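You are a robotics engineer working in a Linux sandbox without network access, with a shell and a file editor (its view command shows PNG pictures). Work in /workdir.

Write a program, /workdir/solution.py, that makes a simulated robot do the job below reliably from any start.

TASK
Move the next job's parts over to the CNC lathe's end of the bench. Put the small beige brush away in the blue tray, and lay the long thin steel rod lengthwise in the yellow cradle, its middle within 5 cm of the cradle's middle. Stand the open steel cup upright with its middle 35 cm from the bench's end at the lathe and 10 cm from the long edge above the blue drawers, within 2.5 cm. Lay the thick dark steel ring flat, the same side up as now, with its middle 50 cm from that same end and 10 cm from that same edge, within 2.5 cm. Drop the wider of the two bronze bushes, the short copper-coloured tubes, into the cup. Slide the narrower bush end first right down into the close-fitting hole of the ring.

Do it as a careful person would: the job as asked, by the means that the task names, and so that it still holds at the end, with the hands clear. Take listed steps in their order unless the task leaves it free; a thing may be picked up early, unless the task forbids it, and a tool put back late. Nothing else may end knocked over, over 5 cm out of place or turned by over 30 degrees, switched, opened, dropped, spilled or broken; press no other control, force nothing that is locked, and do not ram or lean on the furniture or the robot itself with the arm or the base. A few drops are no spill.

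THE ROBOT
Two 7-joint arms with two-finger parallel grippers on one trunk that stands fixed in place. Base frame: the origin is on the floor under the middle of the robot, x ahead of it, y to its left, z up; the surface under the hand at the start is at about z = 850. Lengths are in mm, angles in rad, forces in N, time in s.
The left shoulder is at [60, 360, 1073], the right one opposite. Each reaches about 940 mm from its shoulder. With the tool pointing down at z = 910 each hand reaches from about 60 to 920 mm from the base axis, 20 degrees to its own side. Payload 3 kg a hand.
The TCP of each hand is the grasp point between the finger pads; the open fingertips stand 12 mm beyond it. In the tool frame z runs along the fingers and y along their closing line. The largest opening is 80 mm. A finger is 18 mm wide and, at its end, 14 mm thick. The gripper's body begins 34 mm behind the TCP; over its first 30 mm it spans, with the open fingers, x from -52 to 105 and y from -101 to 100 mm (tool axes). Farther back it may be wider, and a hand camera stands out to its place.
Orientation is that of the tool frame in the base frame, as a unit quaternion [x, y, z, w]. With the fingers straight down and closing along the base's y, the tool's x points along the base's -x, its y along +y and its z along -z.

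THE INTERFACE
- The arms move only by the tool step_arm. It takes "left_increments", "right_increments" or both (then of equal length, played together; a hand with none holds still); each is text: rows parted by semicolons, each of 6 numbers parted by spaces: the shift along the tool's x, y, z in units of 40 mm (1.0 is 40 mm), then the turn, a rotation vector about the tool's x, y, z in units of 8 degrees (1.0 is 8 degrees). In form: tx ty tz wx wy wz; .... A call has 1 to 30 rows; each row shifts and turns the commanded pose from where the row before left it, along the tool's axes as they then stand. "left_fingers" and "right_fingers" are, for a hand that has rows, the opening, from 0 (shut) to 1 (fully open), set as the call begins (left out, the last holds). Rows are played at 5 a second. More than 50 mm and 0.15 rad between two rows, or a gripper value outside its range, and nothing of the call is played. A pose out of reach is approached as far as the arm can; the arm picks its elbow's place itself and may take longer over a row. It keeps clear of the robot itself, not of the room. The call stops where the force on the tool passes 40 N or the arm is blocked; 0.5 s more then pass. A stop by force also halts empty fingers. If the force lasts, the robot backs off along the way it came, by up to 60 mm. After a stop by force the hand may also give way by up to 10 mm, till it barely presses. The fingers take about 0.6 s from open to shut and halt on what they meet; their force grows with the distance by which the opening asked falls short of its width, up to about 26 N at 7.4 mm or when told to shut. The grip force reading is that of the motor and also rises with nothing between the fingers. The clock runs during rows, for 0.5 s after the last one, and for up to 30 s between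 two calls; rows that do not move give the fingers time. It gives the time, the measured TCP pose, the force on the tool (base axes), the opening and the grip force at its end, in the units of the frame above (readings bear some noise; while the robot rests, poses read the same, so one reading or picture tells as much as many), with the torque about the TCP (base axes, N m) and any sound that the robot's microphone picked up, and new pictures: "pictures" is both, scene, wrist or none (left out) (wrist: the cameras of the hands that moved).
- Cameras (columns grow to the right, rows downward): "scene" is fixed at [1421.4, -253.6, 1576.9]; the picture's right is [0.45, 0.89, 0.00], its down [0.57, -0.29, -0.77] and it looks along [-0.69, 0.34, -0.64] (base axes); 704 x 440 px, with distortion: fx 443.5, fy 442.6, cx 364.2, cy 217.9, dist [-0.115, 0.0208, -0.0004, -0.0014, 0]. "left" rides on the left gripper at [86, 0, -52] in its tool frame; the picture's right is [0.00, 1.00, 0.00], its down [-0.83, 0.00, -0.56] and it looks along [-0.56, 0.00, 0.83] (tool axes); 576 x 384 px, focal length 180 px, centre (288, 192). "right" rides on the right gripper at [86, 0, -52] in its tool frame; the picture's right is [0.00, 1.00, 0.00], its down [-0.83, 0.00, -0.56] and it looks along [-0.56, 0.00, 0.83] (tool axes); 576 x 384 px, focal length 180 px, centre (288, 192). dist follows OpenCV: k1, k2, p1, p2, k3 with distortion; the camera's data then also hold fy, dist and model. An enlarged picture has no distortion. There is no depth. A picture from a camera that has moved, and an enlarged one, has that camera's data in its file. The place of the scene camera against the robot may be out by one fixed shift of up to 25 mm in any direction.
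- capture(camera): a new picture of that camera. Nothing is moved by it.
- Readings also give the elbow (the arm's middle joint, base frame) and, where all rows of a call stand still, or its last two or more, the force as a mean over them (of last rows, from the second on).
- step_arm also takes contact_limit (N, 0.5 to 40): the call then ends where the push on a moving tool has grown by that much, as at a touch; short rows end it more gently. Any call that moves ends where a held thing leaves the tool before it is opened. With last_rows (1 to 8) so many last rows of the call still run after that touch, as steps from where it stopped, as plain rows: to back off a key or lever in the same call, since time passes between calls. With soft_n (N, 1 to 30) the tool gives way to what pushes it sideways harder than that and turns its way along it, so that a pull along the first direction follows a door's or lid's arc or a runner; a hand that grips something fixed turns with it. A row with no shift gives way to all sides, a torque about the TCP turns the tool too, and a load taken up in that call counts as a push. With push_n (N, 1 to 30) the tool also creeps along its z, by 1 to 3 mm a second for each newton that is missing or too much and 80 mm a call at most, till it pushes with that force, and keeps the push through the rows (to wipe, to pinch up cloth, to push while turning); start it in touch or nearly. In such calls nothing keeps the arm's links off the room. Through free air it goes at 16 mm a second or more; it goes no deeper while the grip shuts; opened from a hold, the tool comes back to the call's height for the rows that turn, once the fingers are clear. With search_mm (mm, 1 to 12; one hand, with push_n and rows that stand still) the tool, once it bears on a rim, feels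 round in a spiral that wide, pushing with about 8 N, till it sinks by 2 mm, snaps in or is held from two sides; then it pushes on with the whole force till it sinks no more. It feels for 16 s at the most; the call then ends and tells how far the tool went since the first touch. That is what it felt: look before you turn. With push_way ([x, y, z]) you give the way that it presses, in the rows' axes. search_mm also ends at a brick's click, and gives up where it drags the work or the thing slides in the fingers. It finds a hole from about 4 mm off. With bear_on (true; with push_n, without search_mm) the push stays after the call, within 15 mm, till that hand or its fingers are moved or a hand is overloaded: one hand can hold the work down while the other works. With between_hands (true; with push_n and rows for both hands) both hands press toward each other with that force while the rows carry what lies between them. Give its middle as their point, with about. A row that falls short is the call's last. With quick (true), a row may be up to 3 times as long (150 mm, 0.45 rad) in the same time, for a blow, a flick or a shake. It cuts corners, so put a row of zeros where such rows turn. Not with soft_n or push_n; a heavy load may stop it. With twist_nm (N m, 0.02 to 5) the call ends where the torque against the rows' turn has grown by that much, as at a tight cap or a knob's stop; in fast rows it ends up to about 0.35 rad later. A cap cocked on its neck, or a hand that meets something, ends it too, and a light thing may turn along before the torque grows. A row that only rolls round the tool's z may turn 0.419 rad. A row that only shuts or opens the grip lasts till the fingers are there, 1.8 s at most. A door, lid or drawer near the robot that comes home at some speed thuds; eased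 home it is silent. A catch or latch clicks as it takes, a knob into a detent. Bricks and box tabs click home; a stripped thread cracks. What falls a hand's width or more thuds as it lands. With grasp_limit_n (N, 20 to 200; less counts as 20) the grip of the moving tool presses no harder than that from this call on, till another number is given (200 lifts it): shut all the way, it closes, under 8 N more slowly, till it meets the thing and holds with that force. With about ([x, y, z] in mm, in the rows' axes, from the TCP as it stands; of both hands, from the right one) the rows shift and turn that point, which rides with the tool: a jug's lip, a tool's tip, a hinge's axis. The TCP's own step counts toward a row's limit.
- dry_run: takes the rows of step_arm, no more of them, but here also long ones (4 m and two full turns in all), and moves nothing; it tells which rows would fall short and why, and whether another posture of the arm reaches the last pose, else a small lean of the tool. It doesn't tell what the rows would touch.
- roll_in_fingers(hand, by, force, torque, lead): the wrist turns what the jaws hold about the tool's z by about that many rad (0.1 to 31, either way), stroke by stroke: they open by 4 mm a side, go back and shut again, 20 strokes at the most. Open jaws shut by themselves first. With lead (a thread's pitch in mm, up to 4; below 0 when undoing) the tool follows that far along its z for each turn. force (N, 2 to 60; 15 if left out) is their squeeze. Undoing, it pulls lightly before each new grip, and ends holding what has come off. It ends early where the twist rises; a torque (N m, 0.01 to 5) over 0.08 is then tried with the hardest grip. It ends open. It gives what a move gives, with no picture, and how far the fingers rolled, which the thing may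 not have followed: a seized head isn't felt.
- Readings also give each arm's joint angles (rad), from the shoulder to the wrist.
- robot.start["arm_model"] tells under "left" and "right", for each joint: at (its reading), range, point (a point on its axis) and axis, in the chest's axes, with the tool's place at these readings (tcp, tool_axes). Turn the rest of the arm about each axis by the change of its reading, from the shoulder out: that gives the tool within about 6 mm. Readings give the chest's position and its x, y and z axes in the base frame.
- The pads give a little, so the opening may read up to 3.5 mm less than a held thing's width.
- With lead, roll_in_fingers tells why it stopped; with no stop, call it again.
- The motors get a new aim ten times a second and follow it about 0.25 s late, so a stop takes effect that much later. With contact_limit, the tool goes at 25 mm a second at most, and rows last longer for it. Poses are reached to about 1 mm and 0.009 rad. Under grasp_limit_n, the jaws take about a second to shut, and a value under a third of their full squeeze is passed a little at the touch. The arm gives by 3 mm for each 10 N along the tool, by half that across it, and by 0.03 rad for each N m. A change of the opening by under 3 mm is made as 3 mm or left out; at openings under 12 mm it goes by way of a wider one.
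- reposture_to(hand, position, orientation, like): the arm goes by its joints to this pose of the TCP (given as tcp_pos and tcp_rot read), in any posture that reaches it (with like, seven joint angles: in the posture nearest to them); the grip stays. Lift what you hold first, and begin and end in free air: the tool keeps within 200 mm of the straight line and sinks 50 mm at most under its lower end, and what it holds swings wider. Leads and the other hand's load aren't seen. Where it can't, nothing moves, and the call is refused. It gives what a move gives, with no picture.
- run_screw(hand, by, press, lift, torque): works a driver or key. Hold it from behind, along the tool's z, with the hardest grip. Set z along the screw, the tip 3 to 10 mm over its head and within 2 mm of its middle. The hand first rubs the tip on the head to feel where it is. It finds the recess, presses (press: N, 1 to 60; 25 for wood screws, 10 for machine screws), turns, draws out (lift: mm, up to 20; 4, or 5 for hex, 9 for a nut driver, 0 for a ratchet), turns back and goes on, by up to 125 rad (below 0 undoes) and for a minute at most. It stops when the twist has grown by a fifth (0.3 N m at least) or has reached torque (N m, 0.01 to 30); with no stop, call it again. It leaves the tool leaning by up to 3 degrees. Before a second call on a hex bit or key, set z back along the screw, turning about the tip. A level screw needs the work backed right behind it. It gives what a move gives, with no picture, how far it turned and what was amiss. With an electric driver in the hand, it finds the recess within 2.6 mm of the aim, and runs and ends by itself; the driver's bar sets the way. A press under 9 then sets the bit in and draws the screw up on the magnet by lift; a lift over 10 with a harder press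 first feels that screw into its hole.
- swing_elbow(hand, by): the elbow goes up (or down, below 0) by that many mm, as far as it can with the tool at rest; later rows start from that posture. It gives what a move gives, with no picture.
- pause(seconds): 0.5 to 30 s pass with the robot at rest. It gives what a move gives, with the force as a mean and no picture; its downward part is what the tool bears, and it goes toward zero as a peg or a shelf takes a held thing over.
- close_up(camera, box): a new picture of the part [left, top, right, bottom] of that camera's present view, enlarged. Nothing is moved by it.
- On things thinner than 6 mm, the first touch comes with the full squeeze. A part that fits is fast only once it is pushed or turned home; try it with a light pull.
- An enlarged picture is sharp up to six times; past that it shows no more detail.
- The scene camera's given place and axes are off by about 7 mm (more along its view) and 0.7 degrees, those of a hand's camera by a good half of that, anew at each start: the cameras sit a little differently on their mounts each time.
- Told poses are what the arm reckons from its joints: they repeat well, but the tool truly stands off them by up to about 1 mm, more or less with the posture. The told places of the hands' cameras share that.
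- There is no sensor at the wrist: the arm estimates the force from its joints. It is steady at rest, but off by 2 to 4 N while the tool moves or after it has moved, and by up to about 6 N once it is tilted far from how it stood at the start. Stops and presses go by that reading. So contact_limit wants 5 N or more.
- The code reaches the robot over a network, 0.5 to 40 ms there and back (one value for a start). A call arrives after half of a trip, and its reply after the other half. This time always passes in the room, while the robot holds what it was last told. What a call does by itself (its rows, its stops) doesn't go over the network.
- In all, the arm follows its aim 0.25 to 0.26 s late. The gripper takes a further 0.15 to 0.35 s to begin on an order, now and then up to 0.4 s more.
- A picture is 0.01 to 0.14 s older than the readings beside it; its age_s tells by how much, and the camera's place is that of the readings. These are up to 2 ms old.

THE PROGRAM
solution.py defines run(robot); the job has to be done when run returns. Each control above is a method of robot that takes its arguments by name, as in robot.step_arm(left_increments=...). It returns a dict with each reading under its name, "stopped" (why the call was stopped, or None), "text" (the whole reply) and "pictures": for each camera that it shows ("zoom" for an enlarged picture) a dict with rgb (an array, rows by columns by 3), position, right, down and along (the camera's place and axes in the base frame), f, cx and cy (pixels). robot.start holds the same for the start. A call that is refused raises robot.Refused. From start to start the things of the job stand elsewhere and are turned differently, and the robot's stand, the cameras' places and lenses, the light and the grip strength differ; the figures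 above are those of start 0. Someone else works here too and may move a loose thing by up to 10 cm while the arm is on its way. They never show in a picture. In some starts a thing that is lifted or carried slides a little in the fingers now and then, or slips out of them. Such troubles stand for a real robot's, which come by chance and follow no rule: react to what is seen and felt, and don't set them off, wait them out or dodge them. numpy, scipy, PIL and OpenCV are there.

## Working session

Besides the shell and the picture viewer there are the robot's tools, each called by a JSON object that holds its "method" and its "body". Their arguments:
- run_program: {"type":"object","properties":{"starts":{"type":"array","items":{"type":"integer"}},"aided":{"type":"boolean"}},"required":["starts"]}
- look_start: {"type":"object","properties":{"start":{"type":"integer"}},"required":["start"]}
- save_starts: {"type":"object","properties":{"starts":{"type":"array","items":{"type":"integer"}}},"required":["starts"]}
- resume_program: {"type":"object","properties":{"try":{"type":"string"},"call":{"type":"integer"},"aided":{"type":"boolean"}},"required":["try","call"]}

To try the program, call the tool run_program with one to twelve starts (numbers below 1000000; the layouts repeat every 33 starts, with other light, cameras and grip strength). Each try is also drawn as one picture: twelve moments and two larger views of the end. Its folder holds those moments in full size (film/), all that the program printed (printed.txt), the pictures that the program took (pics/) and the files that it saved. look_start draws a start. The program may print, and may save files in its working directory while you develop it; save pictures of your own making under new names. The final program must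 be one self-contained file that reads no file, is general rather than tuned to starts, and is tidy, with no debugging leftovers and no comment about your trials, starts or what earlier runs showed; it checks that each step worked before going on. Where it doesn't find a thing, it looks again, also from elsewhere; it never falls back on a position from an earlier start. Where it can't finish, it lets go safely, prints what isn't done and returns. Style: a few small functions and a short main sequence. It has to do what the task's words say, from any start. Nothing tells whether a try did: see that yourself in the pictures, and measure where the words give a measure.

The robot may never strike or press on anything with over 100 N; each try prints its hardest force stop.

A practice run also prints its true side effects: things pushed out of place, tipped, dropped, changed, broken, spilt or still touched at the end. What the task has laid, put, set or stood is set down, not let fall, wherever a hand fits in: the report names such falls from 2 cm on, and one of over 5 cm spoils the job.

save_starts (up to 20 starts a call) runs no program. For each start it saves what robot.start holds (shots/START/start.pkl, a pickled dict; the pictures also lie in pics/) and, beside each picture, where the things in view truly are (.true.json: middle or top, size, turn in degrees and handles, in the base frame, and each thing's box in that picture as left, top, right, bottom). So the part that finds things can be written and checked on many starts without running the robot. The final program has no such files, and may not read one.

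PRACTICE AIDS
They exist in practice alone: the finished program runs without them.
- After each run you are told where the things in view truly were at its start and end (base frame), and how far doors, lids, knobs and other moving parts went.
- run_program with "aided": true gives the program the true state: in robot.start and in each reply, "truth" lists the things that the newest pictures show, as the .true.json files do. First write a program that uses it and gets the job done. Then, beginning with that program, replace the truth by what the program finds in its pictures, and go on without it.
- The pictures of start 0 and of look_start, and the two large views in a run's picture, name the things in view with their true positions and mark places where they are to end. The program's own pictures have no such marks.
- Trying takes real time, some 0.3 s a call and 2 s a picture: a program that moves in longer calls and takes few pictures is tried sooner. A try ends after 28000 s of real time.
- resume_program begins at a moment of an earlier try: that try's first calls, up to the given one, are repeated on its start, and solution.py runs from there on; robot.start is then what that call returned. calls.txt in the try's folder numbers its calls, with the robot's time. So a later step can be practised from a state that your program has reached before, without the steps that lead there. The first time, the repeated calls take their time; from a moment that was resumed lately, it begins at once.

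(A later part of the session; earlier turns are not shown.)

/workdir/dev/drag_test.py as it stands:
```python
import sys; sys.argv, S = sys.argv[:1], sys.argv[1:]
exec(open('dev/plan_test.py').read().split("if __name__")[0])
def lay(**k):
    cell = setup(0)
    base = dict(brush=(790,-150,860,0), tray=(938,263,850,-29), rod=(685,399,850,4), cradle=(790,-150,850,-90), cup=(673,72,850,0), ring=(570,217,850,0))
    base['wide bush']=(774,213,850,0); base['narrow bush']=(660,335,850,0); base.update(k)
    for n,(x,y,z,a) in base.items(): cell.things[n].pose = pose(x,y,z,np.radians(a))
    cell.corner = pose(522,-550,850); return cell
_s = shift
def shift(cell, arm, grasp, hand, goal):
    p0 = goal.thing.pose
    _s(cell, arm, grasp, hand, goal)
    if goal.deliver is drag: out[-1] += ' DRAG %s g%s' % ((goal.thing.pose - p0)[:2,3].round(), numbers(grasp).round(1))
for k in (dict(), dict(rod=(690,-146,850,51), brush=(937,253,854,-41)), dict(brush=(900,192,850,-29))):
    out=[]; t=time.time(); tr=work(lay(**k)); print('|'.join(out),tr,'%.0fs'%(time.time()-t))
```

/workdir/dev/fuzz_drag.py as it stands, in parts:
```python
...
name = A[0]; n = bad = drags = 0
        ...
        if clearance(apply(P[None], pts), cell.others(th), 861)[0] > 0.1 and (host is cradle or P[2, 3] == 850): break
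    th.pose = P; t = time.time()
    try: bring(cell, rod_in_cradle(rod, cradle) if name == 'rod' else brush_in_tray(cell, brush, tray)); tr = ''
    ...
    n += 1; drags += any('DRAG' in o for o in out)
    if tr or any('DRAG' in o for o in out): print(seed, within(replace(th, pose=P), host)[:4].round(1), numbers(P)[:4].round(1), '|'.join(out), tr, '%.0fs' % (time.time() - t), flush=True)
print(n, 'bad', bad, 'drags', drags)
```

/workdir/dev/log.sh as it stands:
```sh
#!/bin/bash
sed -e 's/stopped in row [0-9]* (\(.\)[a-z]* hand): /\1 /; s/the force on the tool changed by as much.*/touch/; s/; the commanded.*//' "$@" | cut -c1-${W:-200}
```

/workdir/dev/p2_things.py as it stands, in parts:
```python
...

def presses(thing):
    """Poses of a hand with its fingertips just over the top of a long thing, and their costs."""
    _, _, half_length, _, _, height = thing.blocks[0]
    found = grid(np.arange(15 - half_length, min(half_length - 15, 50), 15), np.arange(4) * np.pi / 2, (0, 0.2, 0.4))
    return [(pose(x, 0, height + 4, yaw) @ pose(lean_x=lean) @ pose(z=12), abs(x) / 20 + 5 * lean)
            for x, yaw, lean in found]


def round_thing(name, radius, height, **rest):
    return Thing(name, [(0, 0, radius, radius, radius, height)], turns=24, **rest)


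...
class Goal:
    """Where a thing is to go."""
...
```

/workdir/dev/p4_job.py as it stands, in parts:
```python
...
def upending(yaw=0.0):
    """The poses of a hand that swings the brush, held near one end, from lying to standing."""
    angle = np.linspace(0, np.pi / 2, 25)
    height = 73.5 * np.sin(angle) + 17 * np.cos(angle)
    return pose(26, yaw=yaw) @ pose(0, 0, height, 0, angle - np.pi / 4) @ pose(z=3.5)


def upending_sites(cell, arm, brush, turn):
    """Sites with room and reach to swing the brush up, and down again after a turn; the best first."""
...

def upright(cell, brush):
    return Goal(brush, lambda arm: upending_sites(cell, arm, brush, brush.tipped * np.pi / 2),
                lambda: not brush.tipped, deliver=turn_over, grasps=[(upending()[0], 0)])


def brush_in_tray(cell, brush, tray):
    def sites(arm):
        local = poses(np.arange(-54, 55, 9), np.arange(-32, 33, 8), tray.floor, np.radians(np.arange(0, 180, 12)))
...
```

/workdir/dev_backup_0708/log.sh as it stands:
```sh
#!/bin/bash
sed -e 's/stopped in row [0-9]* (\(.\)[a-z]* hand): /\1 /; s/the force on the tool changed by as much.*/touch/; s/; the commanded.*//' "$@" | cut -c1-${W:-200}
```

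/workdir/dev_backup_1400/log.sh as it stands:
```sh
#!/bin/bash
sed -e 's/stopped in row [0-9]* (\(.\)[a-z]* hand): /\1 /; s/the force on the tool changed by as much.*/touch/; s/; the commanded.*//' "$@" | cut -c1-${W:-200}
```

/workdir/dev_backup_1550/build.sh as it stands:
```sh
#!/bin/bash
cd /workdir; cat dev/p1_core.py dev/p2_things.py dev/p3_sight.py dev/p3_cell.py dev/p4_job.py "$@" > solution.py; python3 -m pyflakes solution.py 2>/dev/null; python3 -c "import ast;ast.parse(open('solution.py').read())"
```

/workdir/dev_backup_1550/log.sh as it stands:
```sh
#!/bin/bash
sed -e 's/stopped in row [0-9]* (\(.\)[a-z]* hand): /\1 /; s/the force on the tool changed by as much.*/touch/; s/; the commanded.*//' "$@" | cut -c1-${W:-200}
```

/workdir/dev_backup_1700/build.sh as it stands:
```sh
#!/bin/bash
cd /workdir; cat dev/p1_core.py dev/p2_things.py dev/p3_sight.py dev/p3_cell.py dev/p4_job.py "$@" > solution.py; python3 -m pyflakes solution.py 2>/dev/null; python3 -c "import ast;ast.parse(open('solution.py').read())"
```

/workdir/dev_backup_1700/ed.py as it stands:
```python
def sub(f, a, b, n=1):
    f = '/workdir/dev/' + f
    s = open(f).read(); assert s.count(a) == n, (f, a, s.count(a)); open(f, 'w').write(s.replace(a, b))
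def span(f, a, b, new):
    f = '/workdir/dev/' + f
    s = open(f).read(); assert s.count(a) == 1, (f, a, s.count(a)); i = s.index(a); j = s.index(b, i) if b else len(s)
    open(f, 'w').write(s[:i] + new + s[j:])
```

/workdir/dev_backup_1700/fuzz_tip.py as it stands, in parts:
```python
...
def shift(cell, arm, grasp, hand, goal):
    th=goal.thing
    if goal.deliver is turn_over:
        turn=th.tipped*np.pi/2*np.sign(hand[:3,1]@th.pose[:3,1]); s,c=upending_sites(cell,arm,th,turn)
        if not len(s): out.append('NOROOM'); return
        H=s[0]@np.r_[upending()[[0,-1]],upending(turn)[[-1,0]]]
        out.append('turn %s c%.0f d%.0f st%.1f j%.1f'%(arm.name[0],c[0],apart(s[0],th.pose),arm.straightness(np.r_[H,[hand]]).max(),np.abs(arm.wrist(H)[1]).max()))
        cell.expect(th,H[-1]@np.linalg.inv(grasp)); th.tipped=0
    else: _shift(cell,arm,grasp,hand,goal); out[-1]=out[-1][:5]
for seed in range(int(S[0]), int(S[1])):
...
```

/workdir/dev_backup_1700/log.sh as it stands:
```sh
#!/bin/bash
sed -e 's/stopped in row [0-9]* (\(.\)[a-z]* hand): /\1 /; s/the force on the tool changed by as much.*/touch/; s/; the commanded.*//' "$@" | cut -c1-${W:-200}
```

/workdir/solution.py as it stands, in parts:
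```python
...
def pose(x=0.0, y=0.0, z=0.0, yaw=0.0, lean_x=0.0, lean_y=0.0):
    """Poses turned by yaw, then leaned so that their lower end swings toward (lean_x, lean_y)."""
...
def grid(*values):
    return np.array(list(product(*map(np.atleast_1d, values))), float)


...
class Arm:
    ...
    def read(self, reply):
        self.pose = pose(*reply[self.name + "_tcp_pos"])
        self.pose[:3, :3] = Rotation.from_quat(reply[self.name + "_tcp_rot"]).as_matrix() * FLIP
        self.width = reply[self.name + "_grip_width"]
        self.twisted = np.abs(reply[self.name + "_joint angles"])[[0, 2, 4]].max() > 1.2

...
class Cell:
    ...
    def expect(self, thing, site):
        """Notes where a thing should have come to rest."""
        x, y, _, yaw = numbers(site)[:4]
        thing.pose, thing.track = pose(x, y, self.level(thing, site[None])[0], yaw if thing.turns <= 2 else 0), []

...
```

```bash
cd /workdir; for s in 233 234 235 236 239 240; do echo == $s; W=170 dev/log.sh runs/045_start$s/log.txt | grep -E "^(brush|rod|!!|Try|Not)" ; done;  W=170 dev/log.sh runs/045_start234/log.txt | sed -n '/drop rod/,$p' | head -24
```

```text
== 233
brush right relay None [ 790.21 -199.44  885.5    -0.03   -0.     -0.  ] [ 0.   0.  25.5  0.  -0.  -0. ]
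brush left direct None [573.47  72.73 875.03  -1.83  -0.14  -0.51] [-14.75   0.    25.03   0.     0.52  -0.  ]
!! drop brush 110 [892.6 162.9 925.   -0.3  -0.    0. ]
Trying again, as the brush was lost on the way.
brush left relay None [818.27  86.06 875.42  -0.29   0.2   -0.06] [-13.73   0.    25.42   0.     0.21  -0.  ]
brush left direct turn_over [563.59  32.79 869.47  -1.83   0.2    0.76] [28.47  0.   19.47  0.   -0.79 -0.  ]
brush left direct None [600.94 502.6  875.03  -1.04   0.27  -0.45] [-14.75   0.    25.03   0.     0.52  -0.  ]
rod left relay None [641.74 343.99 865.82   0.08  -0.24  -0.02] [-28.85   0.    15.82   3.14   0.24  -0.  ]
rod right direct None [583.66  16.23 864.     2.1   -0.    -0.  ] [-28.   0.  14.   0.  -0.  -0.]
!! drop rod 75 [ 786.1 -131.2  923.     1.6    0.     0. ]
Trying again, as the rod was lost on the way.
rod right direct None [ 787.25 -163.8   874.      1.61   -0.     -0.  ] [-28.   0.  14.   0.  -0.  -0.]
== 234
brush right relay None [ 840.15 -200.35  885.42    0.01    0.21    0.  ] [-0.73  0.   25.42  0.    0.21 -0.  ]
brush right relay None [ 831.74 -129.78  885.42   -0.02    0.21   -0.  ] [-0.73  0.   25.42  0.    0.21 -0.  ]
brush left direct None [635.23 123.21 874.76  -2.1   -0.33  -0.57] [-28.15   0.    24.76   0.     0.66  -0.  ]
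!! drop brush 105 [919.2 237.4 925.   -0.4  -0.    0. ]
Trying again, as the brush was lost on the way.
brush left direct None [836.91  89.11 875.03  -0.89   0.33  -0.41] [-27.75   0.    25.03   0.     0.52  -0.  ]
brush left relay None [856.72  66.3  875.03  -0.88   0.33  -0.4 ] [-1.75  0.   25.03  0.    0.52 -0.  ]
brush left direct turn_over [649.19 129.19 869.47   1.3   -0.21  -0.76] [28.47  0.   19.47  0.   -0.79 -0.  ]
brush left direct None [625.2  491.23 875.03  -1.29   0.15  -0.5 ] [-27.75   0.    25.03   0.     0.52  -0.  ]
rod left relay None [792.43 365.43 864.     1.36  -0.    -0.  ] [-28.     0.    14.     3.14  -0.    -0.  ]
rod right direct None [642.48  99.78 864.     0.79  -0.    -0.  ] [-28.     0.    14.     3.14  -0.    -0.  ]
!! drop rod 42 [ 799.8 -199.3  965.3   -1.9    0.1    0. ]
Trying again, as the rod was lost on the way.
rod right direct None [ 821.79 -162.11  875.82    1.26    0.07    0.23] [-27.15   0.    15.82   3.14  -0.24  -0.  ]
rod right direct None [ 821.62 -163.56  875.82    1.27    0.07    0.23] [-27.15   0.    15.82   3.14  -0.24  -0.  ]
rod right direct None [ 821.23 -163.51  875.82    1.27    0.07    0.23] [-27.15   0.    15.82   3.14  -0.24  -0.  ]
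rod right direct None [ 821.34 -163.68  875.82    1.27    0.07    0.23] [-27.15   0.    15.82   3.14  -0.24  -0.  ]
rod right direct None [ 821.43 -163.41  875.82    1.26    0.07    0.23] [-27.15   0.    15.82   3.14  -0.24  -0.  ]
rod right direct None [ 821.43 -163.21  875.82    1.27    0.07    0.23] [-27.15   0.    15.82   3.14  -0.24  -0.  ]
rod right direct None [ 821.72 -163.87  875.82    1.26    0.07    0.23] [-27.15   0.    15.82   3.14  -0.24  -0.  ]
rod right direct None [ 821.56 -163.59  875.82    1.26    0.07    0.23] [-27.15   0.    15.82   3.14  -0.24  -0.  ]
rod right direct None [ 821.4  -163.39  875.82    1.27    0.07    0.23] [-27.15   0.    15.82   3.14  -0.24  -0.  ]
rod right direct None [ 821.41 -163.22  875.82    1.27    0.07    0.23] [-27.15   0.    15.82   3.14  -0.24  -0.  ]
rod right direct None [ 821.49 -163.71  875.82    1.27    0.07    0.23] [-27.15   0.    15.82   3.14  -0.24  -0.  ]
rod right direct None [ 821.84 -163.69  875.82    1.27    0.07    0.23] [-27.15   0.    15.82   3.14  -0.24  -0.  ]
Not done: the rod does not get to its place
== 235
brush right relay None [ 799.41 -196.73  885.42   -0.06    0.21   -0.01] [12.27  0.   25.42  0.    0.21 -0.  ]
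brush left direct None [671.01 140.81 875.5   -0.01  -0.    -0.  ] [ 0.   0.  25.5  0.  -0.  -0. ]
!! drop brush 86 [730.6 360.6 925.    1.5   0.   -0. ]
Trying again, as the brush was lost on the way.
brush left relay drag [723.26 352.09 900.    -0.09  -0.    -0.  ] [-2.5   0.   50.   -1.57 -0.   -0.  ]
brush left direct None [681.15 372.49 875.5    1.5   -0.    -0.  ] [ 0.   0.  25.5  0.  -0.  -0. ]
rod left relay None [581.75 340.57 864.    -0.54  -0.    -0.  ] [-28.   0.  14.   0.  -0.  -0.]
rod right direct None [547.15 213.24 864.    -0.53  -0.    -0.  ] [-28.   0.  14.   0.  -0.  -0.]
!! drop rod 74 [ 788.4 -124.5  923.     1.5   -0.    -0. ]
Trying again, as the rod was lost on the way.
rod right direct None [ 769.18 -150.02  878.05    1.39   -0.12    0.02] [-28.    -0.43  18.05   0.    -0.     0.12]
== 236
brush right relay None [ 792.35 -249.21  885.5    -0.08   -0.     -0.  ] [ 0.   0.  25.5  0.  -0.  -0. ]
brush left direct None [609.81  58.8  875.25   0.52   0.33   0.19] [-1.31  0.   25.25  0.    0.38 -0.  ]
!! drop brush 85 [785.2 100.5 925.   -1.    0.   -0. ]
Trying again, as the brush was lost on the way.
brush left relay None [751.95  97.82 875.5   -1.06  -0.    -0.  ] [-26.    0.   25.5   0.   -0.   -0. ]
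brush left direct turn_over [583.79 -27.18 869.47  -1.82   0.19   0.76] [28.47  0.   19.47  0.   -0.79 -0.  ]
brush left direct None [586.19 297.56 875.25  -0.27  -0.37   0.1 ] [14.31  0.   25.25  0.   -0.38 -0.  ]
rod left relay None [739.46 439.87 864.     0.21  -0.    -0.  ] [-28.   0.  14.   0.  -0.  -0.]
rod right direct None [587.8   47.12 864.     0.53  -0.    -0.  ] [-28.   0.  14.   0.  -0.  -0.]
!! drop rod 130 [ 792.6 -125.4  937.     1.5   -0.    -0. ]
Trying again, as the rod was lost on the way.
rod right direct None [ 791.8  -156.91  875.82    1.54    0.01    0.24] [-28.85   0.    15.82   0.     0.24  -0.  ]
rod right relay drag [ 790.32 -186.69  892.     -0.04   -0.     -0.  ] [-60.     0.    32.    -1.57  -0.    -0.  ]
rod right direct None [ 791.91 -183.    874.      1.52   -0.     -0.  ] [-28.   0.  14.   0.  -0.  -0.]
== 239
brush right relay None [ 801.74 -197.54  885.5    -0.06   -0.     -0.  ] [13.   0.  25.5  0.  -0.  -0. ]
brush left direct None [671.8   53.88 875.03  -1.58  -0.01  -0.52] [-14.75   0.    25.03   0.     0.52  -0.  ]
!! drop brush 69 [900.7 231.9 925.   -0.6  -0.   -0. ]
Trying again, as the brush was lost on the way.
brush left relay None [856.76 158.34 875.42  -0.26   0.2   -0.05] [-13.73   0.    25.42   0.     0.21  -0.  ]
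brush left direct turn_over [677.23  47.55 869.47   1.3   -0.21  -0.76] [28.47  0.   19.47  0.   -0.79 -0.  ]
brush left direct None [679.12  50.89 875.25  -1.84  -0.1   -0.37] [-27.31   0.    25.25   0.     0.38  -0.  ]
brush left direct turn_over [677.44  47.28 869.47   1.31  -0.2   -0.76] [28.47  0.   19.47  0.   -0.79 -0.  ]
brush left direct None [658.93 509.89 875.03  -1.85  -0.14  -0.5 ] [-14.75   0.    25.03   0.     0.52  -0.  ]
rod right direct None [572.63 244.26 865.82   1.99  -0.1    0.22] [-28.85   0.    15.82   0.     0.24  -0.  ]
!! drop rod 76 [ 786.9 -128.9  923.     1.5    0.    -0. ]
Trying again, as the rod was lost on the way.
rod right direct None [ 786.11 -156.    874.      1.53   -0.     -0.  ] [-28.   0.  14.   0.  -0.  -0.]
== 240
brush right relay None [ 786.85 -197.07  885.5    -0.05   -0.     -0.  ] [ 0.   0.  25.5  0.  -0.  -0. ]
brush left direct None [581.65  90.06 874.76  -2.36  -0.47  -0.47] [-15.15   0.    24.76   0.     0.66  -0.  ]
!! drop brush 108 [929.3 102.7 925.   -0.4   0.    0. ]
Trying again, as the brush was lost on the way.
brush left direct None [843.73  26.66 874.76  -1.2    0.24  -0.62] [-28.15   0.    24.76   0.     0.66  -0.  ]
brush left direct turn_over [843.92  27.23 869.47   1.92   0.27  -0.74] [28.47  0.   19.47  0.   -0.79 -0.  ]
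brush left direct None [698.5  477.59 874.76  -2.11  -0.34  -0.57] [-28.15   0.    24.76   0.     0.66  -0.  ]
rod left relay None [607.6  365.83 864.    -1.06  -0.    -0.  ] [-28.     0.    14.     3.14  -0.    -0.  ]
rod right direct None [585.06  56.77 864.     2.09  -0.    -0.  ] [-28.   0.  14.   0.  -0.  -0.]
!! drop rod 94 [ 790.4 -110.4  923.     1.6   -0.     0. ]
Trying again, as the rod was lost on the way.
rod right direct None [ 791.75 -138.81  874.      1.59   -0.     -0.  ] [-28.   0.  14.   0.  -0.  -0.]
!! drop rod 42 [ 799.8 -199.3  965.3   -1.9    0.1    0. ]
Trying again, as the rod was lost on the way.
    [191] look r ROD None [-0.6 -5.8  4.   0. ] tilt 61
    [193] look r ROD None [-0.6 -5.8  4.   0. ] tilt 61
    [195] look r ROD 0.44 [-16.4   4.1   4.    0. ] tilt 61
rod right direct None [ 821.79 -162.11  875.82    1.26    0.07    0.23] [-27.15   0.    15.82   3.14  -0.24  -0.  ]
    [197] look r ROD None [-16.4   4.1   4.    0. ] tilt 61
    [199] look r ROD None [-16.4   4.1   4.    0. ] tilt 61
    [201] look r ROD 0.46 [-15.    4.7   4.    0. ] tilt 61
rod right direct None [ 821.62 -163.56  875.82    1.27    0.07    0.23] [-27.15   0.    15.82   3.14  -0.24  -0.  ]
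    [203] look r ROD None [-15.    4.7   4.    0. ] tilt 61
    [205] look r ROD None [-15.    4.7   4.    0. ] tilt 61
    [207] look r ROD 0.46 [-14.9   4.2   4.    0. ] tilt 61
rod right direct None [ 821.23 -163.51  875.82    1.27    0.07    0.23] [-27.15   0.    15.82   3.14  -0.24  -0.  ]
    [209] look r ROD None [-14.9   4.2   4.    0. ] tilt 61
    [211] look r ROD None [-14.9   4.2   4.    0. ] tilt 61
    [213] look r ROD 0.48 [-14.8   4.4   4.    0. ] tilt 61
rod right direct None [ 821.34 -163.68  875.82    1.27    0.07    0.23] [-27.15   0.    15.82   3.14  -0.24  -0.  ]
    [215] look r ROD None [-14.8   4.4   4.    0. ] tilt 61
    [217] look r ROD None [-14.8   4.4   4.    0. ] tilt 61
    [219] look r ROD 0.47 [-15.1   4.3   4.    0. ] tilt 61
rod right direct None [ 821.43 -163.41  875.82    1.26    0.07    0.23] [-27.15   0.    15.82   3.14  -0.24  -0.  ]
    [221] look r ROD None [-15.1   4.3   4.    0. ] tilt 61
    [223] look r ROD None [-15.1   4.3   4.    0. ] tilt 61
```

```bash
cd /workdir; export OMP_NUM_THREADS=1 OPENBLAS_NUM_THREADS=1; cat > /tmp/e.py <<'EOF'
import sys; sys.path.insert(0, 'dev')
from ed import *
span('p2_things.py', 'def presses(', 'def round_thing(', '''def presses(thing):
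    """Poses of a hand with its fingertips just over the top of a long thing, and their costs."""
    _, _, half_length, _, _, height = thing.blocks[0]
    along = np.arange(17.5 - half_length, min(half_length - 15, 50), 20)
    return [(pose(x, 0, height + 4, yaw) @ pose(lean_x=lean) @ pose(z=12), abs(x) / 20 + 8 * lean)
            for x, yaw, lean in grid(along, np.arange(8) * np.pi / 4, (0, 0.3, 0.6))]


''')
sub('p4_job.py', '''def upright(cell, brush):
    return Goal(brush, lambda arm: upending_sites(cell, arm, brush, brush.tipped * np.pi / 2),
                lambda: not brush.tipped, deliver=turn_over, grasps=[(upending()[0], 0)])
''', '''def upright(cell, brush):
    """The goal of righting the brush. It is left to the left arm: the right elbow would swing out toward the lathe."""
    def sites(arm):
        found, costs = upending_sites(cell, arm, brush, brush.tipped * np.pi / 2)
        return found, costs if arm is cell.left else costs + np.inf
    return Goal(brush, sites, lambda: not brush.tipped, deliver=turn_over, grasps=[(upending()[0], 0)])
''')
EOF
python3 /tmp/e.py; dev/build.sh; awk 'length>120' solution.py; python3 dev/drag_test.py
sed -e 's/    th.pose = P; t = time.time()/    th.pose = P; t = time.time(); th.tipped = seed % 3 if name == "brush" else 0/' -i dev/fuzz_drag.py
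cat >> /tmp/patch.py <<'EOF'
EOF
python3 - <<'EOF'
s=open('/workdir/dev/drag_test.py').read()
s=s.replace("    _s(cell, arm, grasp, hand, goal)\n", "    if goal.deliver is turn_over:\n        b=goal.thing; turn=b.tipped*np.pi/2*np.sign(hand[:3,1]@b.pose[:3,1]); S=upending_sites(cell,arm,b,turn)[0]\n        out.append('TURN %s %d'%(arm.name[0],len(S)))\n        if len(S): cell.expect(b,S[0]@upending(turn)[0]@np.linalg.inv(grasp)); b.tipped=0\n        return\n    _s(cell, arm, grasp, hand, goal)\n")
open('/workdir/dev/drag_test.py','w').write(s)
EOF
sed -i "s/if tr or any('DRAG' in o for o in out): print/if tr or len(out) > 4: print/" dev/fuzz_drag.py
timeout 500 python3 dev/fuzz_drag.py brush 0 45
```

```text
bru l l38 c9/9 r26/36|rod l l0 c4/23 r208/257|rod r l0 c23/25 r132/53|cup r l0 c30/37 r56/222|rin l l0 c21/21 r277/120|wid l l8 c36/60 r106/39|nar l l0 c60/29 r206/110 dip 0.0 [] 2s
rod r l0 c17/60 r185/279 DRAG [-76. -93.] g[-52.5   0.   32.   -0.8  -0.   -0. ]|rod r l0 c19/25 r261/53|cup r l0 c30/37 r56/222|rin l l0 c21/21 r277/120|wid l l8 c36/60 r106/39|nar l l0 c60/29 r206/110 dip 0.0 [] 5s
bru l l17 c5/31 r36/69 DRAG [-42. -45.] g[-33.5   0.   49.5   0.    0.3  -0. ]|bru l l12 c16/10 r47/10|rod l l0 c4/23 r208/257|rod r l0 c23/25 r132/53|cup r l0 c30/37 r56/222|rin l l0 c21/21 r277/120|wid l l8 c36/60 r106/39|nar l l0 c60/29 r206/110 dip 0.0 [] 8s
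13 [ -31.1 -135.5    0.     0. ] [889.5 -57.7 850.    0.2]  no hand can bring the brush to its place 14s
16 [ 20.3 -92.9   0.   -0.3] [874.2 208.6 850.   -2.6] bru l l17 c21/31 r41/71 DRAG [-28.  18.] g[-30.    3.5  49.5  -1.6  -0.   -0.3]|bru l l12 c19/26 r41/227|TURN l 20|bru r l0 c24/20 r122/129|bru l l38 c21/8 r133/19  21s
45 bad 1 drags 16
```

```bash
cd /workdir; dev/build.sh dev/hooks.py dev/x_drop2.py
```

```text
(no output)
```

{"method": "resume_program", "body": {"try": "045_start238", "call": 62, "aided": true}}

```text
start 238: the program ran to its end; ended at 478 s after 147 calls; force stops 0; side effects: swarf brush tipped; swarf brush was dropped, not set down; small hand brush was let fall 7 cm into its place; picture: runs/046_start238/film.png
truly, at the start (base frame, mm): small hand brush middle [790.0, -200.0, 877.0], turned 0.0 degrees; bush tray top [927.0, 325.0, 854.0], turned 16.0 degrees; long drift middle [557.0, 264.0, 858.0], turned 87.0 degrees; yellow cradle seat top [790.0, -200.0, 877.0], turned -90.0 degrees; steel housing middle [580.0, -16.0, 880.0], turned 124.0 degrees; bench front strip top [645.0, 100.0, 850.0], turned -90.0 degrees; ring gauge middle [700.0, 40.0, 862.0], turned -90.0 degrees; large bronze bush middle [638.0, 180.0, 867.0], turned -31.0 degrees; small bronze bush middle [616.0, 75.0, 867.0], turned -146.0 degrees; ring gauge bore top [700.0, 40.0, 850.0], turned -90.0 degrees; lathe emergency stop middle [440.0, -595.0, 1205.0], slid to 0.0 (shut 0.0, open 7.0); yellow cradle middle [790.0, -200.0, 881.0], turned -90.0 degrees; work light switch middle [610.0, -607.0, 1208.0], turned to 30.0 degrees (shut -30.0, open 30.0); spindle jog button middle [500.0, -612.0, 1078.0], slid to -0.0 (shut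 0.0, open 4.0); turret index button middle [600.0, -612.0, 1078.0], slid to -0.0 (shut 0.0, open 4.0); blue bush tray middle [927.0, 325.0, 865.0], turned 16.0 degrees
truly, at the end (base frame, mm): small hand brush middle [928.0, 168.0, 867.0], turned -124.0 degrees; bush tray top [927.0, 326.0, 854.0], turned 16.0 degrees; long drift middle [791.0, -193.0, 868.0], turned 90.0 degrees; yellow cradle seat top [790.0, -200.0, 877.0], turned -90.0 degrees; steel housing middle [580.0, -16.0, 880.0], turned 124.0 degrees; bench front strip top [645.0, 100.0, 850.0], turned -90.0 degrees; ring gauge middle [700.0, 40.0, 862.0], turned -90.0 degrees; large bronze bush middle [638.0, 180.0, 867.0], turned -31.0 degrees; small bronze bush middle [616.0, 75.0, 867.0], turned -146.0 degrees; ring gauge bore top [700.0, 40.0, 850.0], turned -90.0 degrees; lube button middle [400.0, -612.0, 1078.0], slid to -0.0 (shut 0.0, open 4.0); lathe emergency stop middle [440.0, -595.0, 1205.0], slid to 0.0 (shut 0.0, open 7.0); spindle jog button middle [500.0, -612.0, 1078.0], slid to -0.0 (shut 0.0, open 4.0); turret index button middle [600.0, -612.0, 1078.0], slid to -0.0 (shut 0.0, open 4.0); work light switch middle [610.0, -607.0, 1208.0], turned to 30.0 degrees (shut -30.0, open 30.0); main switch middle [440.0, -609.0, 1408.0], turned to 45.0 degrees (shut -45.0, open 45.0)
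truly, parts that move: lathe emergency stop slides from 0 (shut) to 7 (open) mm: 0 at the start, 0 to 0 on the way, 0 at the end; work light switch turns from -30 (shut) to 30 (open) degrees: 30 at the start, 30 to 30 on the way, 30 at the end; spindle jog button slides from 0 (shut) to 4 (open) mm: -0 at the start, -0 to -0 on the way, -0 at the end; turret index button slides from 0 (shut) to 4 (open) mm: -0 at the start, -0 to -0 on the way, -0 at the end; lube button slides from 0 (shut) to 4 (open) mm: -0 at the start, -0 to -0 on the way, -0 at the end; chuck button slides from 0 (shut) to 4 (open) mm: -0 at the start, -0 to -0 on the way, -0 at the end; right bench drawer slides from 0 (shut) to 400 (open) mm: 0 at the start, 0 to 0 on the way, 0 at the end; main switch turns from -45 (shut) to 45 (open) degrees: 45 at the start, 45 to 45 on the way, 45 at the end
!! drop rod 135 [797.4 -64.9 938.    1.5   0.    0. ]
Trying again, as the rod was lost on the way.
Not done: the brush was not found
```

{"method": "run_program", "body": {"starts": [241,242,243,244,245,246], "aided": true}}

```text
start 241: the program ran to its end; ended at 511 s after 218 calls; force stops 0; side effects: swarf brush tipped; swarf brush was dropped, not set down; small hand brush was let fall 6 cm into its place; picture: runs/047_start241/film.png
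truly, at the start (base frame, mm): small hand brush middle [790.0, -250.0, 877.0], turned 0.0 degrees; bush tray top [929.0, 226.0, 854.0], turned -157.0 degrees; long drift middle [714.0, 410.0, 858.0], turned -153.0 degrees; yellow cradle seat top [790.0, -250.0, 877.0], turned -90.0 degrees; steel housing middle [634.0, -132.0, 880.0], turned -130.0 degrees; bench front strip top [645.0, 50.0, 850.0], turned -90.0 degrees; ring gauge middle [583.0, 78.0, 862.0], turned 98.0 degrees; large bronze bush middle [635.0, 156.0, 867.0], turned 5.0 degrees; small bronze bush middle [579.0, 151.0, 867.0], turned 0.0 degrees; ring gauge bore top [583.0, 78.0, 850.0], turned 98.0 degrees; yellow cradle middle [790.0, -250.0, 881.0], turned -90.0 degrees; blue bush tray middle [929.0, 226.0, 865.0], turned -157.0 degrees; left bench drawer middle [697.0, 367.0, 734.0], slid to 0.0 (shut 0.0, open 400.0); kitchen scale tare button middle [804.0, 545.0, 869.0], slid to -0.0 (shut 0.0, open 2.0); right bench drawer middle [697.0, -267.0, 734.0], slid to 0.0 (shut 0.0, open 400.0)
truly, at the end (base frame, mm): small hand brush middle [890.0, 307.0, 867.0], turned -136.0 degrees; bush tray top [933.0, 217.0, 854.0], turned -155.0 degrees; long drift middle [790.0, -256.0, 868.0], turned -90.0 degrees; yellow cradle seat top [790.0, -250.0, 877.0], turned -90.0 degrees; steel housing middle [634.0, -132.0, 880.0], turned -130.0 degrees; bench front strip top [645.0, 50.0, 850.0], turned -90.0 degrees; ring gauge middle [583.0, 78.0, 862.0], turned 98.0 degrees; large bronze bush middle [635.0, 156.0, 867.0], turned 5.0 degrees; small bronze bush middle [579.0, 151.0, 867.0], turned 0.0 degrees; ring gauge bore top [583.0, 78.0, 850.0], turned 98.0 degrees; lathe emergency stop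 middle [440.0, -645.0, 1205.0], slid to 0.0 (shut 0.0, open 7.0); lube button middle [400.0, -662.0, 1078.0], slid to -0.0 (shut 0.0, open 4.0); spindle jog button middle [500.0, -662.0, 1078.0], slid to -0.0 (shut 0.0, open 4.0); turret index button middle [600.0, -662.0, 1078.0], slid to -0.0 (shut 0.0, open 4.0); work light switch middle [610.0, -657.0, 1208.0], turned to 30.0 degrees (shut -30.0, open 30.0)
truly, parts that move: left bench drawer slides from 0 (shut) to 400 (open) mm: 0 at the start, 0 to 0 on the way, 0 at the end; kitchen scale tare button slides from 0 (shut) to 2 (open) mm: -0 at the start, -0 to -0 on the way, -0 at the end; right bench drawer slides from 0 (shut) to 400 (open) mm: 0 at the start, 0 to 0 on the way, 0 at the end; turret index button slides from 0 (shut) to 4 (open) mm: -0 at the start, -0 to -0 on the way, -0 at the end; chuck button slides from 0 (shut) to 4 (open) mm: -0 at the start, -0 to -0 on the way, -0 at the end; work light switch turns from -30 (shut) to 30 (open) degrees: 30 at the start, 30 to 30 on the way, 30 at the end; spindle jog button slides from 0 (shut) to 4 (open) mm: -0 at the start, -0 to -0 on the way, -0 at the end; lathe emergency stop slides from 0 (shut) to 7 (open) mm: 0 at the start, 0 to 0 on the way, 0 at the end
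!! drop brush 88 [902.4 311.1 925.1   0.4   0.    0. ]
Trying again, as the brush was lost on the way.
!! drop rod 75 [ 791.7 -181.6  938.    -1.6   -0.     0. ]
Trying again, as the rod was lost on the way.
Not done: the brush was not found

start 242: the program ran to its end; ended at 345 s after 149 calls; force stops 0; side effects: none; picture: runs/047_start242/film.png
truly, at the start (base frame, mm): small hand brush middle [790.0, -200.0, 877.0], turned 0.0 degrees; bush tray top [940.0, 254.0, 854.0], turned 127.0 degrees; long drift middle [709.0, 402.0, 858.0], turned -179.0 degrees; yellow cradle seat top [790.0, -200.0, 877.0], turned -90.0 degrees; steel housing middle [564.0, 167.0, 880.0], turned 93.0 degrees; bench front strip top [645.0, 100.0, 850.0], turned -90.0 degrees; ring gauge middle [584.0, -128.0, 862.0], turned 90.0 degrees; large bronze bush middle [692.0, 222.0, 867.0], turned 50.0 degrees; small bronze bush middle [636.0, 132.0, 867.0], turned -5.0 degrees; ring gauge bore top [584.0, -128.0, 850.0], turned 90.0 degrees; lathe emergency stop middle [440.0, -595.0, 1205.0], slid to 0.0 (shut 0.0, open 7.0); work light switch middle [610.0, -607.0, 1208.0], turned to 30.0 degrees (shut -30.0, open 30.0)
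truly, at the end (base frame, mm): small hand brush middle [930.0, 268.0, 871.0], turned 175.0 degrees; bush tray top [940.0, 254.0, 854.0], turned 127.0 degrees; long drift middle [790.0, -211.0, 868.0], turned -90.0 degrees; yellow cradle seat top [790.0, -200.0, 877.0], turned -90.0 degrees; steel housing middle [564.0, 167.0, 880.0], turned 93.0 degrees; bench front strip top [645.0, 100.0, 850.0], turned -90.0 degrees; ring gauge middle [584.0, -128.0, 862.0], turned 90.0 degrees; large bronze bush middle [692.0, 222.0, 867.0], turned 50.0 degrees; small bronze bush middle [636.0, 132.0, 867.0], turned -5.0 degrees; ring gauge bore top [584.0, -128.0, 850.0], turned 90.0 degrees; lube button middle [400.0, -612.0, 1078.0], slid to -0.0 (shut 0.0, open 4.0); lathe emergency stop middle [440.0, -595.0, 1205.0], slid to 0.0 (shut 0.0, open 7.0); spindle jog button middle [500.0, -612.0, 1078.0], slid to -0.0 (shut 0.0, open 4.0); turret index button middle [600.0, -612.0, 1078.0], slid to -0.0 (shut 0.0, open 4.0); work light switch middle [610.0, -607.0, 1208.0], turned to 30.0 degrees (shut -30.0, open 30.0); main switch middle [440.0, -609.0, 1408.0], turned to 45.0 degrees (shut -45.0, open 45.0)
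truly, parts that move: lathe emergency stop slides from 0 (shut) to 7 (open) mm: 0 at the start, 0 to 0 on the way, 0 at the end; work light switch turns from -30 (shut) to 30 (open) degrees: 30 at the start, 30 to 30 on the way, 30 at the end; turret index button slides from 0 (shut) to 4 (open) mm: -0 at the start, -0 to -0 on the way, -0 at the end; chuck button slides from 0 (shut) to 4 (open) mm: -0 at the start, -0 to -0 on the way, -0 at the end; spindle jog button slides from 0 (shut) to 4 (open) mm: -0 at the start, -0 to -0 on the way, -0 at the end; cycle stop button slides from 0 (shut) to 4 (open) mm: -0 at the start, -0 to -0 on the way, -0 at the end; right bench drawer slides from 0 (shut) to 400 (open) mm: 0 at the start, 0 to 0 on the way, 0 at the end; lube button slides from 0 (shut) to 4 (open) mm: -0 at the start, -0 to -0 on the way, -0 at the end
!! drop brush 117 [848.9 188.2 907.5  -0.9   0.    0. ]
Trying again, as the brush was lost on the way.
!! drop rod 169 [655.4 -99.6 918.   -1.2  -0.    0. ]
Trying again, as the rod was lost on the way.

start 243: the program ran to its end; ended at 566 s after 253 calls; force stops 0; side effects: none; picture: runs/047_start243/film.png
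truly, at the start (base frame, mm): small hand brush middle [790.0, -200.0, 877.0], turned 0.0 degrees; bush tray top [852.0, 121.0, 854.0], turned 101.0 degrees; long drift middle [761.0, 392.0, 858.0], turned 40.0 degrees; yellow cradle seat top [790.0, -200.0, 877.0], turned -90.0 degrees; steel housing middle [609.0, -104.0, 880.0], turned -171.0 degrees; bench front strip top [645.0, 100.0, 850.0], turned -90.0 degrees; ring gauge middle [700.0, 40.0, 862.0], turned -90.0 degrees; large bronze bush middle [601.0, 345.0, 867.0], turned 38.0 degrees; small bronze bush middle [550.0, 151.0, 867.0], turned 72.0 degrees; ring gauge bore top [700.0, 40.0, 850.0], turned -90.0 degrees; yellow cradle middle [790.0, -200.0, 881.0], turned -90.0 degrees
truly, at the end (base frame, mm): small hand brush middle [852.0, 139.0, 871.0], turned -30.0 degrees; bush tray top [856.0, 122.0, 854.0], turned 103.0 degrees; long drift middle [791.0, -190.0, 868.0], turned 90.0 degrees; yellow cradle seat top [790.0, -200.0, 877.0], turned -90.0 degrees; steel housing middle [609.0, -104.0, 880.0], turned -171.0 degrees; bench front strip top [645.0, 100.0, 850.0], turned -90.0 degrees; ring gauge middle [700.0, 40.0, 862.0], turned -90.0 degrees; large bronze bush middle [601.0, 345.0, 867.0], turned 38.0 degrees; small bronze bush middle [550.0, 151.0, 867.0], turned 72.0 degrees; ring gauge bore top [700.0, 40.0, 850.0], turned -90.0 degrees; lube button middle [400.0, -612.0, 1078.0], slid to -0.0 (shut 0.0, open 4.0); lathe emergency stop middle [440.0, -595.0, 1205.0], slid to 0.0 (shut 0.0, open 7.0); spindle jog button middle [500.0, -612.0, 1078.0], slid to -0.0 (shut 0.0, open 4.0); turret index button middle [600.0, -612.0, 1078.0], slid to -0.0 (shut 0.0, open 4.0); work light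 switch middle [610.0, -607.0, 1208.0], turned to 30.0 degrees (shut -30.0, open 30.0); chuck button middle [700.0, -612.0, 1078.0], slid to -0.0 (shut 0.0, open 4.0)
truly, parts that move: turret index button slides from 0 (shut) to 4 (open) mm: -0 at the start, -0 to -0 on the way, -0 at the end; chuck button slides from 0 (shut) to 4 (open) mm: -0 at the start, -0 to -0 on the way, -0 at the end; work light switch turns from -30 (shut) to 30 (open) degrees: 30 at the start, 30 to 30 on the way, 30 at the end; spindle jog button slides from 0 (shut) to 4 (open) mm: -0 at the start, -0 to -0 on the way, -0 at the end; right bench drawer slides from 0 (shut) to 400 (open) mm: 0 at the start, 0 to 0 on the way, 0 at the end; lube button slides from 0 (shut) to 4 (open) mm: -0 at the start, -0 to -0 on the way, -0 at the end; lathe emergency stop slides from 0 (shut) to 7 (open) mm: 0 at the start, 0 to 0 on the way, 0 at the end; kitchen scale tare button slides from 0 (shut) to 2 (open) mm: -0 at the start, -0 to -0 on the way, -0 at the end
!! drop brush 91 [764.3 139.9 925.   -0.9   0.    0. ]
Trying again, as the brush was lost on the way.
Trying again, as the brush is not between the fingers.
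!! drop rod 121 [794.5 -84.8 936.2   1.5  -0.    0. ]
Trying again, as the rod was lost on the way.
Trying again, as the rod hangs askew.
Trying again, as the rod was lost on the way.
Trying again, as the rod hangs askew.
Trying again, as the rod hangs askew.
Trying again, as the rod hangs askew.

start 244: the program ran to its end; ended at 361 s after 165 calls; force stops 0; side effects: none; picture: runs/047_start244/film.png
truly, at the start (base frame, mm): small hand brush middle [790.0, -250.0, 877.0], turned 0.0 degrees; bush tray top [899.0, 81.0, 854.0], turned 9.0 degrees; long drift middle [634.0, 449.0, 858.0], turned 70.0 degrees; yellow cradle seat top [790.0, -250.0, 877.0], turned -90.0 degrees; steel housing middle [572.0, 27.0, 880.0], turned 6.0 degrees; bench front strip top [645.0, 50.0, 850.0], turned -90.0 degrees; ring gauge middle [562.0, -92.0, 862.0], turned 17.0 degrees; large bronze bush middle [679.0, -2.0, 867.0], turned 134.0 degrees; small bronze bush middle [543.0, 97.0, 867.0], turned 89.0 degrees; ring gauge bore top [562.0, -92.0, 850.0], turned 17.0 degrees; lathe emergency stop middle [440.0, -645.0, 1205.0], slid to 0.0 (shut 0.0, open 7.0); spindle jog button middle [500.0, -662.0, 1078.0], slid to -0.0 (shut 0.0, open 4.0); yellow cradle middle [790.0, -250.0, 881.0], turned -90.0 degrees; turret index button middle [600.0, -662.0, 1078.0], slid to -0.0 (shut 0.0, open 4.0); lube button middle [400.0, -662.0, 1078.0], slid to -0.0 (shut 0.0, open 4.0); chuck button middle [700.0, -662.0, 1078.0], slid to -0.0 (shut 0.0, open 4.0)
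truly, at the end (base frame, mm): small hand brush middle [885.0, 71.0, 871.0], turned 178.0 degrees; bush tray top [899.0, 81.0, 854.0], turned 9.0 degrees; long drift middle [792.0, -256.0, 868.0], turned -90.0 degrees; yellow cradle seat top [790.0, -250.0, 877.0], turned -90.0 degrees; steel housing middle [572.0, 27.0, 880.0], turned 6.0 degrees; bench front strip top [645.0, 50.0, 850.0], turned -90.0 degrees; ring gauge middle [562.0, -92.0, 862.0], turned 17.0 degrees; large bronze bush middle [679.0, -2.0, 867.0], turned 134.0 degrees; small bronze bush middle [543.0, 97.0, 867.0], turned 89.0 degrees; ring gauge bore top [562.0, -92.0, 850.0], turned 17.0 degrees; lathe emergency stop middle [440.0, -645.0, 1205.0], slid to 0.0 (shut 0.0, open 7.0); lube button middle [400.0, -662.0, 1078.0], slid to -0.0 (shut 0.0, open 4.0); spindle jog button middle [500.0, -662.0, 1078.0], slid to -0.0 (shut 0.0, open 4.0); turret index button middle [600.0, -662.0, 1078.0], slid to -0.0 (shut 0.0, open 4.0)
truly, parts that move: lathe emergency stop slides from 0 (shut) to 7 (open) mm: 0 at the start, 0 to 0 on the way, 0 at the end; spindle jog button slides from 0 (shut) to 4 (open) mm: -0 at the start, -0 to -0 on the way, -0 at the end; turret index button slides from 0 (shut) to 4 (open) mm: -0 at the start, -0 to -0 on the way, -0 at the end; lube button slides from 0 (shut) to 4 (open) mm: -0 at the start, -0 to -0 on the way, -0 at the end; chuck button slides from 0 (shut) to 4 (open) mm: -0 at the start, -0 to -0 on the way, -0 at the end; right bench drawer slides from 0 (shut) to 400 (open) mm: 0 at the start, 0 to 0 on the way, 0 at the end; cycle stop button slides from 0 (shut) to 4 (open) mm: -0 at the start, -0 to -0 on the way, -0 at the end; kitchen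 scale tare button slides from 0 (shut) to 2 (open) mm: -0 at the start, -0 to -0 on the way, -0 at the end
!! drop brush 118 [889.1 195.7 904.1   0.1   0.   -0. ]
Trying again, as the brush was lost on the way.
Trying again, as the rod was lost on the way.
!! drop rod 82 [ 793.3 -174.2  935.4   -1.5   -0.    -0. ]
Trying again, as the rod was lost on the way.

start 245: the program ran to its end; ended at 500 s after 208 calls; force stops 0; side effects: none; picture: runs/047_start245/film.png
truly, at the start (base frame, mm): small hand brush middle [790.0, -250.0, 877.0], turned 0.0 degrees; bush tray top [902.0, 271.0, 854.0], turned 54.0 degrees; long drift middle [579.0, 362.0, 858.0], turned 124.0 degrees; yellow cradle seat top [790.0, -250.0, 877.0], turned -90.0 degrees; steel housing middle [703.0, 153.0, 880.0], turned 176.0 degrees; bench front strip top [645.0, 50.0, 850.0], turned -90.0 degrees; ring gauge middle [624.0, -182.0, 862.0], turned -164.0 degrees; large bronze bush middle [688.0, -29.0, 867.0], turned 157.0 degrees; small bronze bush middle [567.0, 70.0, 867.0], turned -62.0 degrees; ring gauge bore top [624.0, -182.0, 850.0], turned -164.0 degrees; yellow cradle middle [790.0, -250.0, 881.0], turned -90.0 degrees; work light switch middle [610.0, -657.0, 1208.0], turned to 30.0 degrees (shut -30.0, open 30.0); turret index button middle [600.0, -662.0, 1078.0], slid to -0.0 (shut 0.0, open 4.0); chuck button middle [700.0, -662.0, 1078.0], slid to -0.0 (shut 0.0, open 4.0); spindle jog button middle [500.0, -662.0, 1078.0], slid to -0.0 (shut 0.0, open 4.0); lathe emergency stop middle [440.0, -645.0, 1205.0], slid to 0.0 (shut 0.0, open 7.0)
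truly, at the end (base frame, mm): small hand brush middle [893.0, 256.0, 871.0], turned -174.0 degrees; bush tray top [902.0, 271.0, 854.0], turned 54.0 degrees; long drift middle [788.0, -254.0, 868.0], turned -89.0 degrees; yellow cradle seat top [791.0, -250.0, 877.0], turned -90.0 degrees; steel housing middle [703.0, 153.0, 880.0], turned 176.0 degrees; bench front strip top [645.0, 50.0, 850.0], turned -90.0 degrees; ring gauge middle [590.0, 160.0, 862.0], turned -148.0 degrees; large bronze bush middle [688.0, -29.0, 867.0], turned 157.0 degrees; small bronze bush middle [567.0, 70.0, 867.0], turned -62.0 degrees; ring gauge bore top [590.0, 160.0, 850.0], turned -148.0 degrees; lathe emergency stop middle [440.0, -645.0, 1205.0], slid to 0.0 (shut 0.0, open 7.0); lube button middle [400.0, -662.0, 1078.0], slid to -0.0 (shut 0.0, open 4.0); spindle jog button middle [500.0, -662.0, 1078.0], slid to -0.0 (shut 0.0, open 4.0); turret index button middle [600.0, -662.0, 1078.0], slid to -0.0 (shut 0.0, open 4.0); work light switch middle [610.0, -657.0, 1208.0], turned to 30.0 degrees (shut -30.0, open 30.0)
truly, parts that move: work light switch turns from -30 (shut) to 30 (open) degrees: 30 at the start, 30 to 30 on the way, 30 at the end; turret index button slides from 0 (shut) to 4 (open) mm: -0 at the start, -0 to -0 on the way, -0 at the end; chuck button slides from 0 (shut) to 4 (open) mm: -0 at the start, -0 to -0 on the way, -0 at the end; spindle jog button slides from 0 (shut) to 4 (open) mm: -0 at the start, -0 to -0 on the way, -0 at the end; lathe emergency stop slides from 0 (shut) to 7 (open) mm: 0 at the start, 0 to 0 on the way, 0 at the end; right bench drawer slides from 0 (shut) to 400 (open) mm: 0 at the start, 0 to 0 on the way, 0 at the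 end; lube button slides from 0 (shut) to 4 (open) mm: -0 at the start, -0 to -0 on the way, -0 at the end; kitchen scale tare button slides from 0 (shut) to 2 (open) mm: -0 at the start, -0 to -0 on the way, -0 at the end
!! drop brush 77 [865.1 216.2 925.   -0.3  -0.    0. ]
Trying again, as the brush was lost on the way.
!! drop rod 131 [ 677.3 -186.8  920.     2.4   -0.     0. ]
Trying again, as the rod was lost on the way.

start 246: the program ran to its end; ended at 515 s after 212 calls; force stops 0; side effects: none; picture: runs/047_start246/film.png
truly, at the start (base frame, mm): small hand brush middle [790.0, -250.0, 877.0], turned 0.0 degrees; bush tray top [871.0, 149.0, 854.0], turned 161.0 degrees; long drift middle [705.0, 221.0, 858.0], turned -90.0 degrees; yellow cradle seat top [790.0, -250.0, 877.0], turned -90.0 degrees; steel housing middle [631.0, -105.0, 880.0], turned -7.0 degrees; bench front strip top [645.0, 50.0, 850.0], turned -90.0 degrees; ring gauge middle [749.0, -14.0, 862.0], turned -87.0 degrees; large bronze bush middle [603.0, 142.0, 867.0], turned 6.0 degrees; small bronze bush middle [568.0, 213.0, 867.0], turned -122.0 degrees; ring gauge bore top [749.0, -14.0, 850.0], turned -87.0 degrees; lathe emergency stop middle [440.0, -645.0, 1205.0], slid to 0.0 (shut 0.0, open 7.0)
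truly, at the end (base frame, mm): small hand brush middle [865.0, 163.0, 871.0], turned -175.0 degrees; bush tray top [871.0, 149.0, 854.0], turned 161.0 degrees; long drift middle [789.0, -256.0, 868.0], turned -90.0 degrees; yellow cradle seat top [790.0, -250.0, 877.0], turned -90.0 degrees; steel housing middle [631.0, -105.0, 880.0], turned -7.0 degrees; bench front strip top [645.0, 50.0, 850.0], turned -90.0 degrees; ring gauge middle [748.0, -14.0, 862.0], turned -87.0 degrees; large bronze bush middle [603.0, 142.0, 867.0], turned 6.0 degrees; small bronze bush middle [568.0, 213.0, 867.0], turned -122.0 degrees; ring gauge bore top [748.0, -14.0, 850.0], turned -87.0 degrees; lathe emergency stop middle [440.0, -645.0, 1205.0], slid to 0.0 (shut 0.0, open 7.0); lube button middle [400.0, -662.0, 1078.0], slid to -0.0 (shut 0.0, open 4.0); spindle jog button middle [500.0, -662.0, 1078.0], slid to -0.0 (shut 0.0, open 4.0); turret index button middle [600.0, -662.0, 1078.0], slid to -0.0 (shut 0.0, open 4.0); work light switch middle [610.0, -657.0, 1208.0], turned to 30.0 degrees (shut -30.0, open 30.0)
truly, parts that move: lathe emergency stop slides from 0 (shut) to 7 (open) mm: 0 at the start, 0 to 0 on the way, 0 at the end; right bench drawer slides from 0 (shut) to 400 (open) mm: 0 at the start, 0 to 0 on the way, 0 at the end; turret index button slides from 0 (shut) to 4 (open) mm: -0 at the start, -0 to -0 on the way, -0 at the end; chuck button slides from 0 (shut) to 4 (open) mm: -0 at the start, -0 to -0 on the way, -0 at the end; work light switch turns from -30 (shut) to 30 (open) degrees: 30 at the start, 30 to 30 on the way, 30 at the end; spindle jog button slides from 0 (shut) to 4 (open) mm: -0 at the start, -0 to -0 on the way, -0 at the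 end; lube button slides from 0 (shut) to 4 (open) mm: -0 at the start, -0 to -0 on the way, -0 at the end; kitchen scale tare button slides from 0 (shut) to 2 (open) mm: -0 at the start, -0 to -0 on the way, -0 at the end
Trying again, as the brush was lost on the way.
!! drop brush 60 [847.2  96.9 925.1  -0.3   0.   -0. ]
Trying again, as the brush was lost on the way.
!! drop rod 145 [ 794.2 -103.7  932.3   -1.6    0.    -0. ]
Trying again, as the rod was lost on the way.
```

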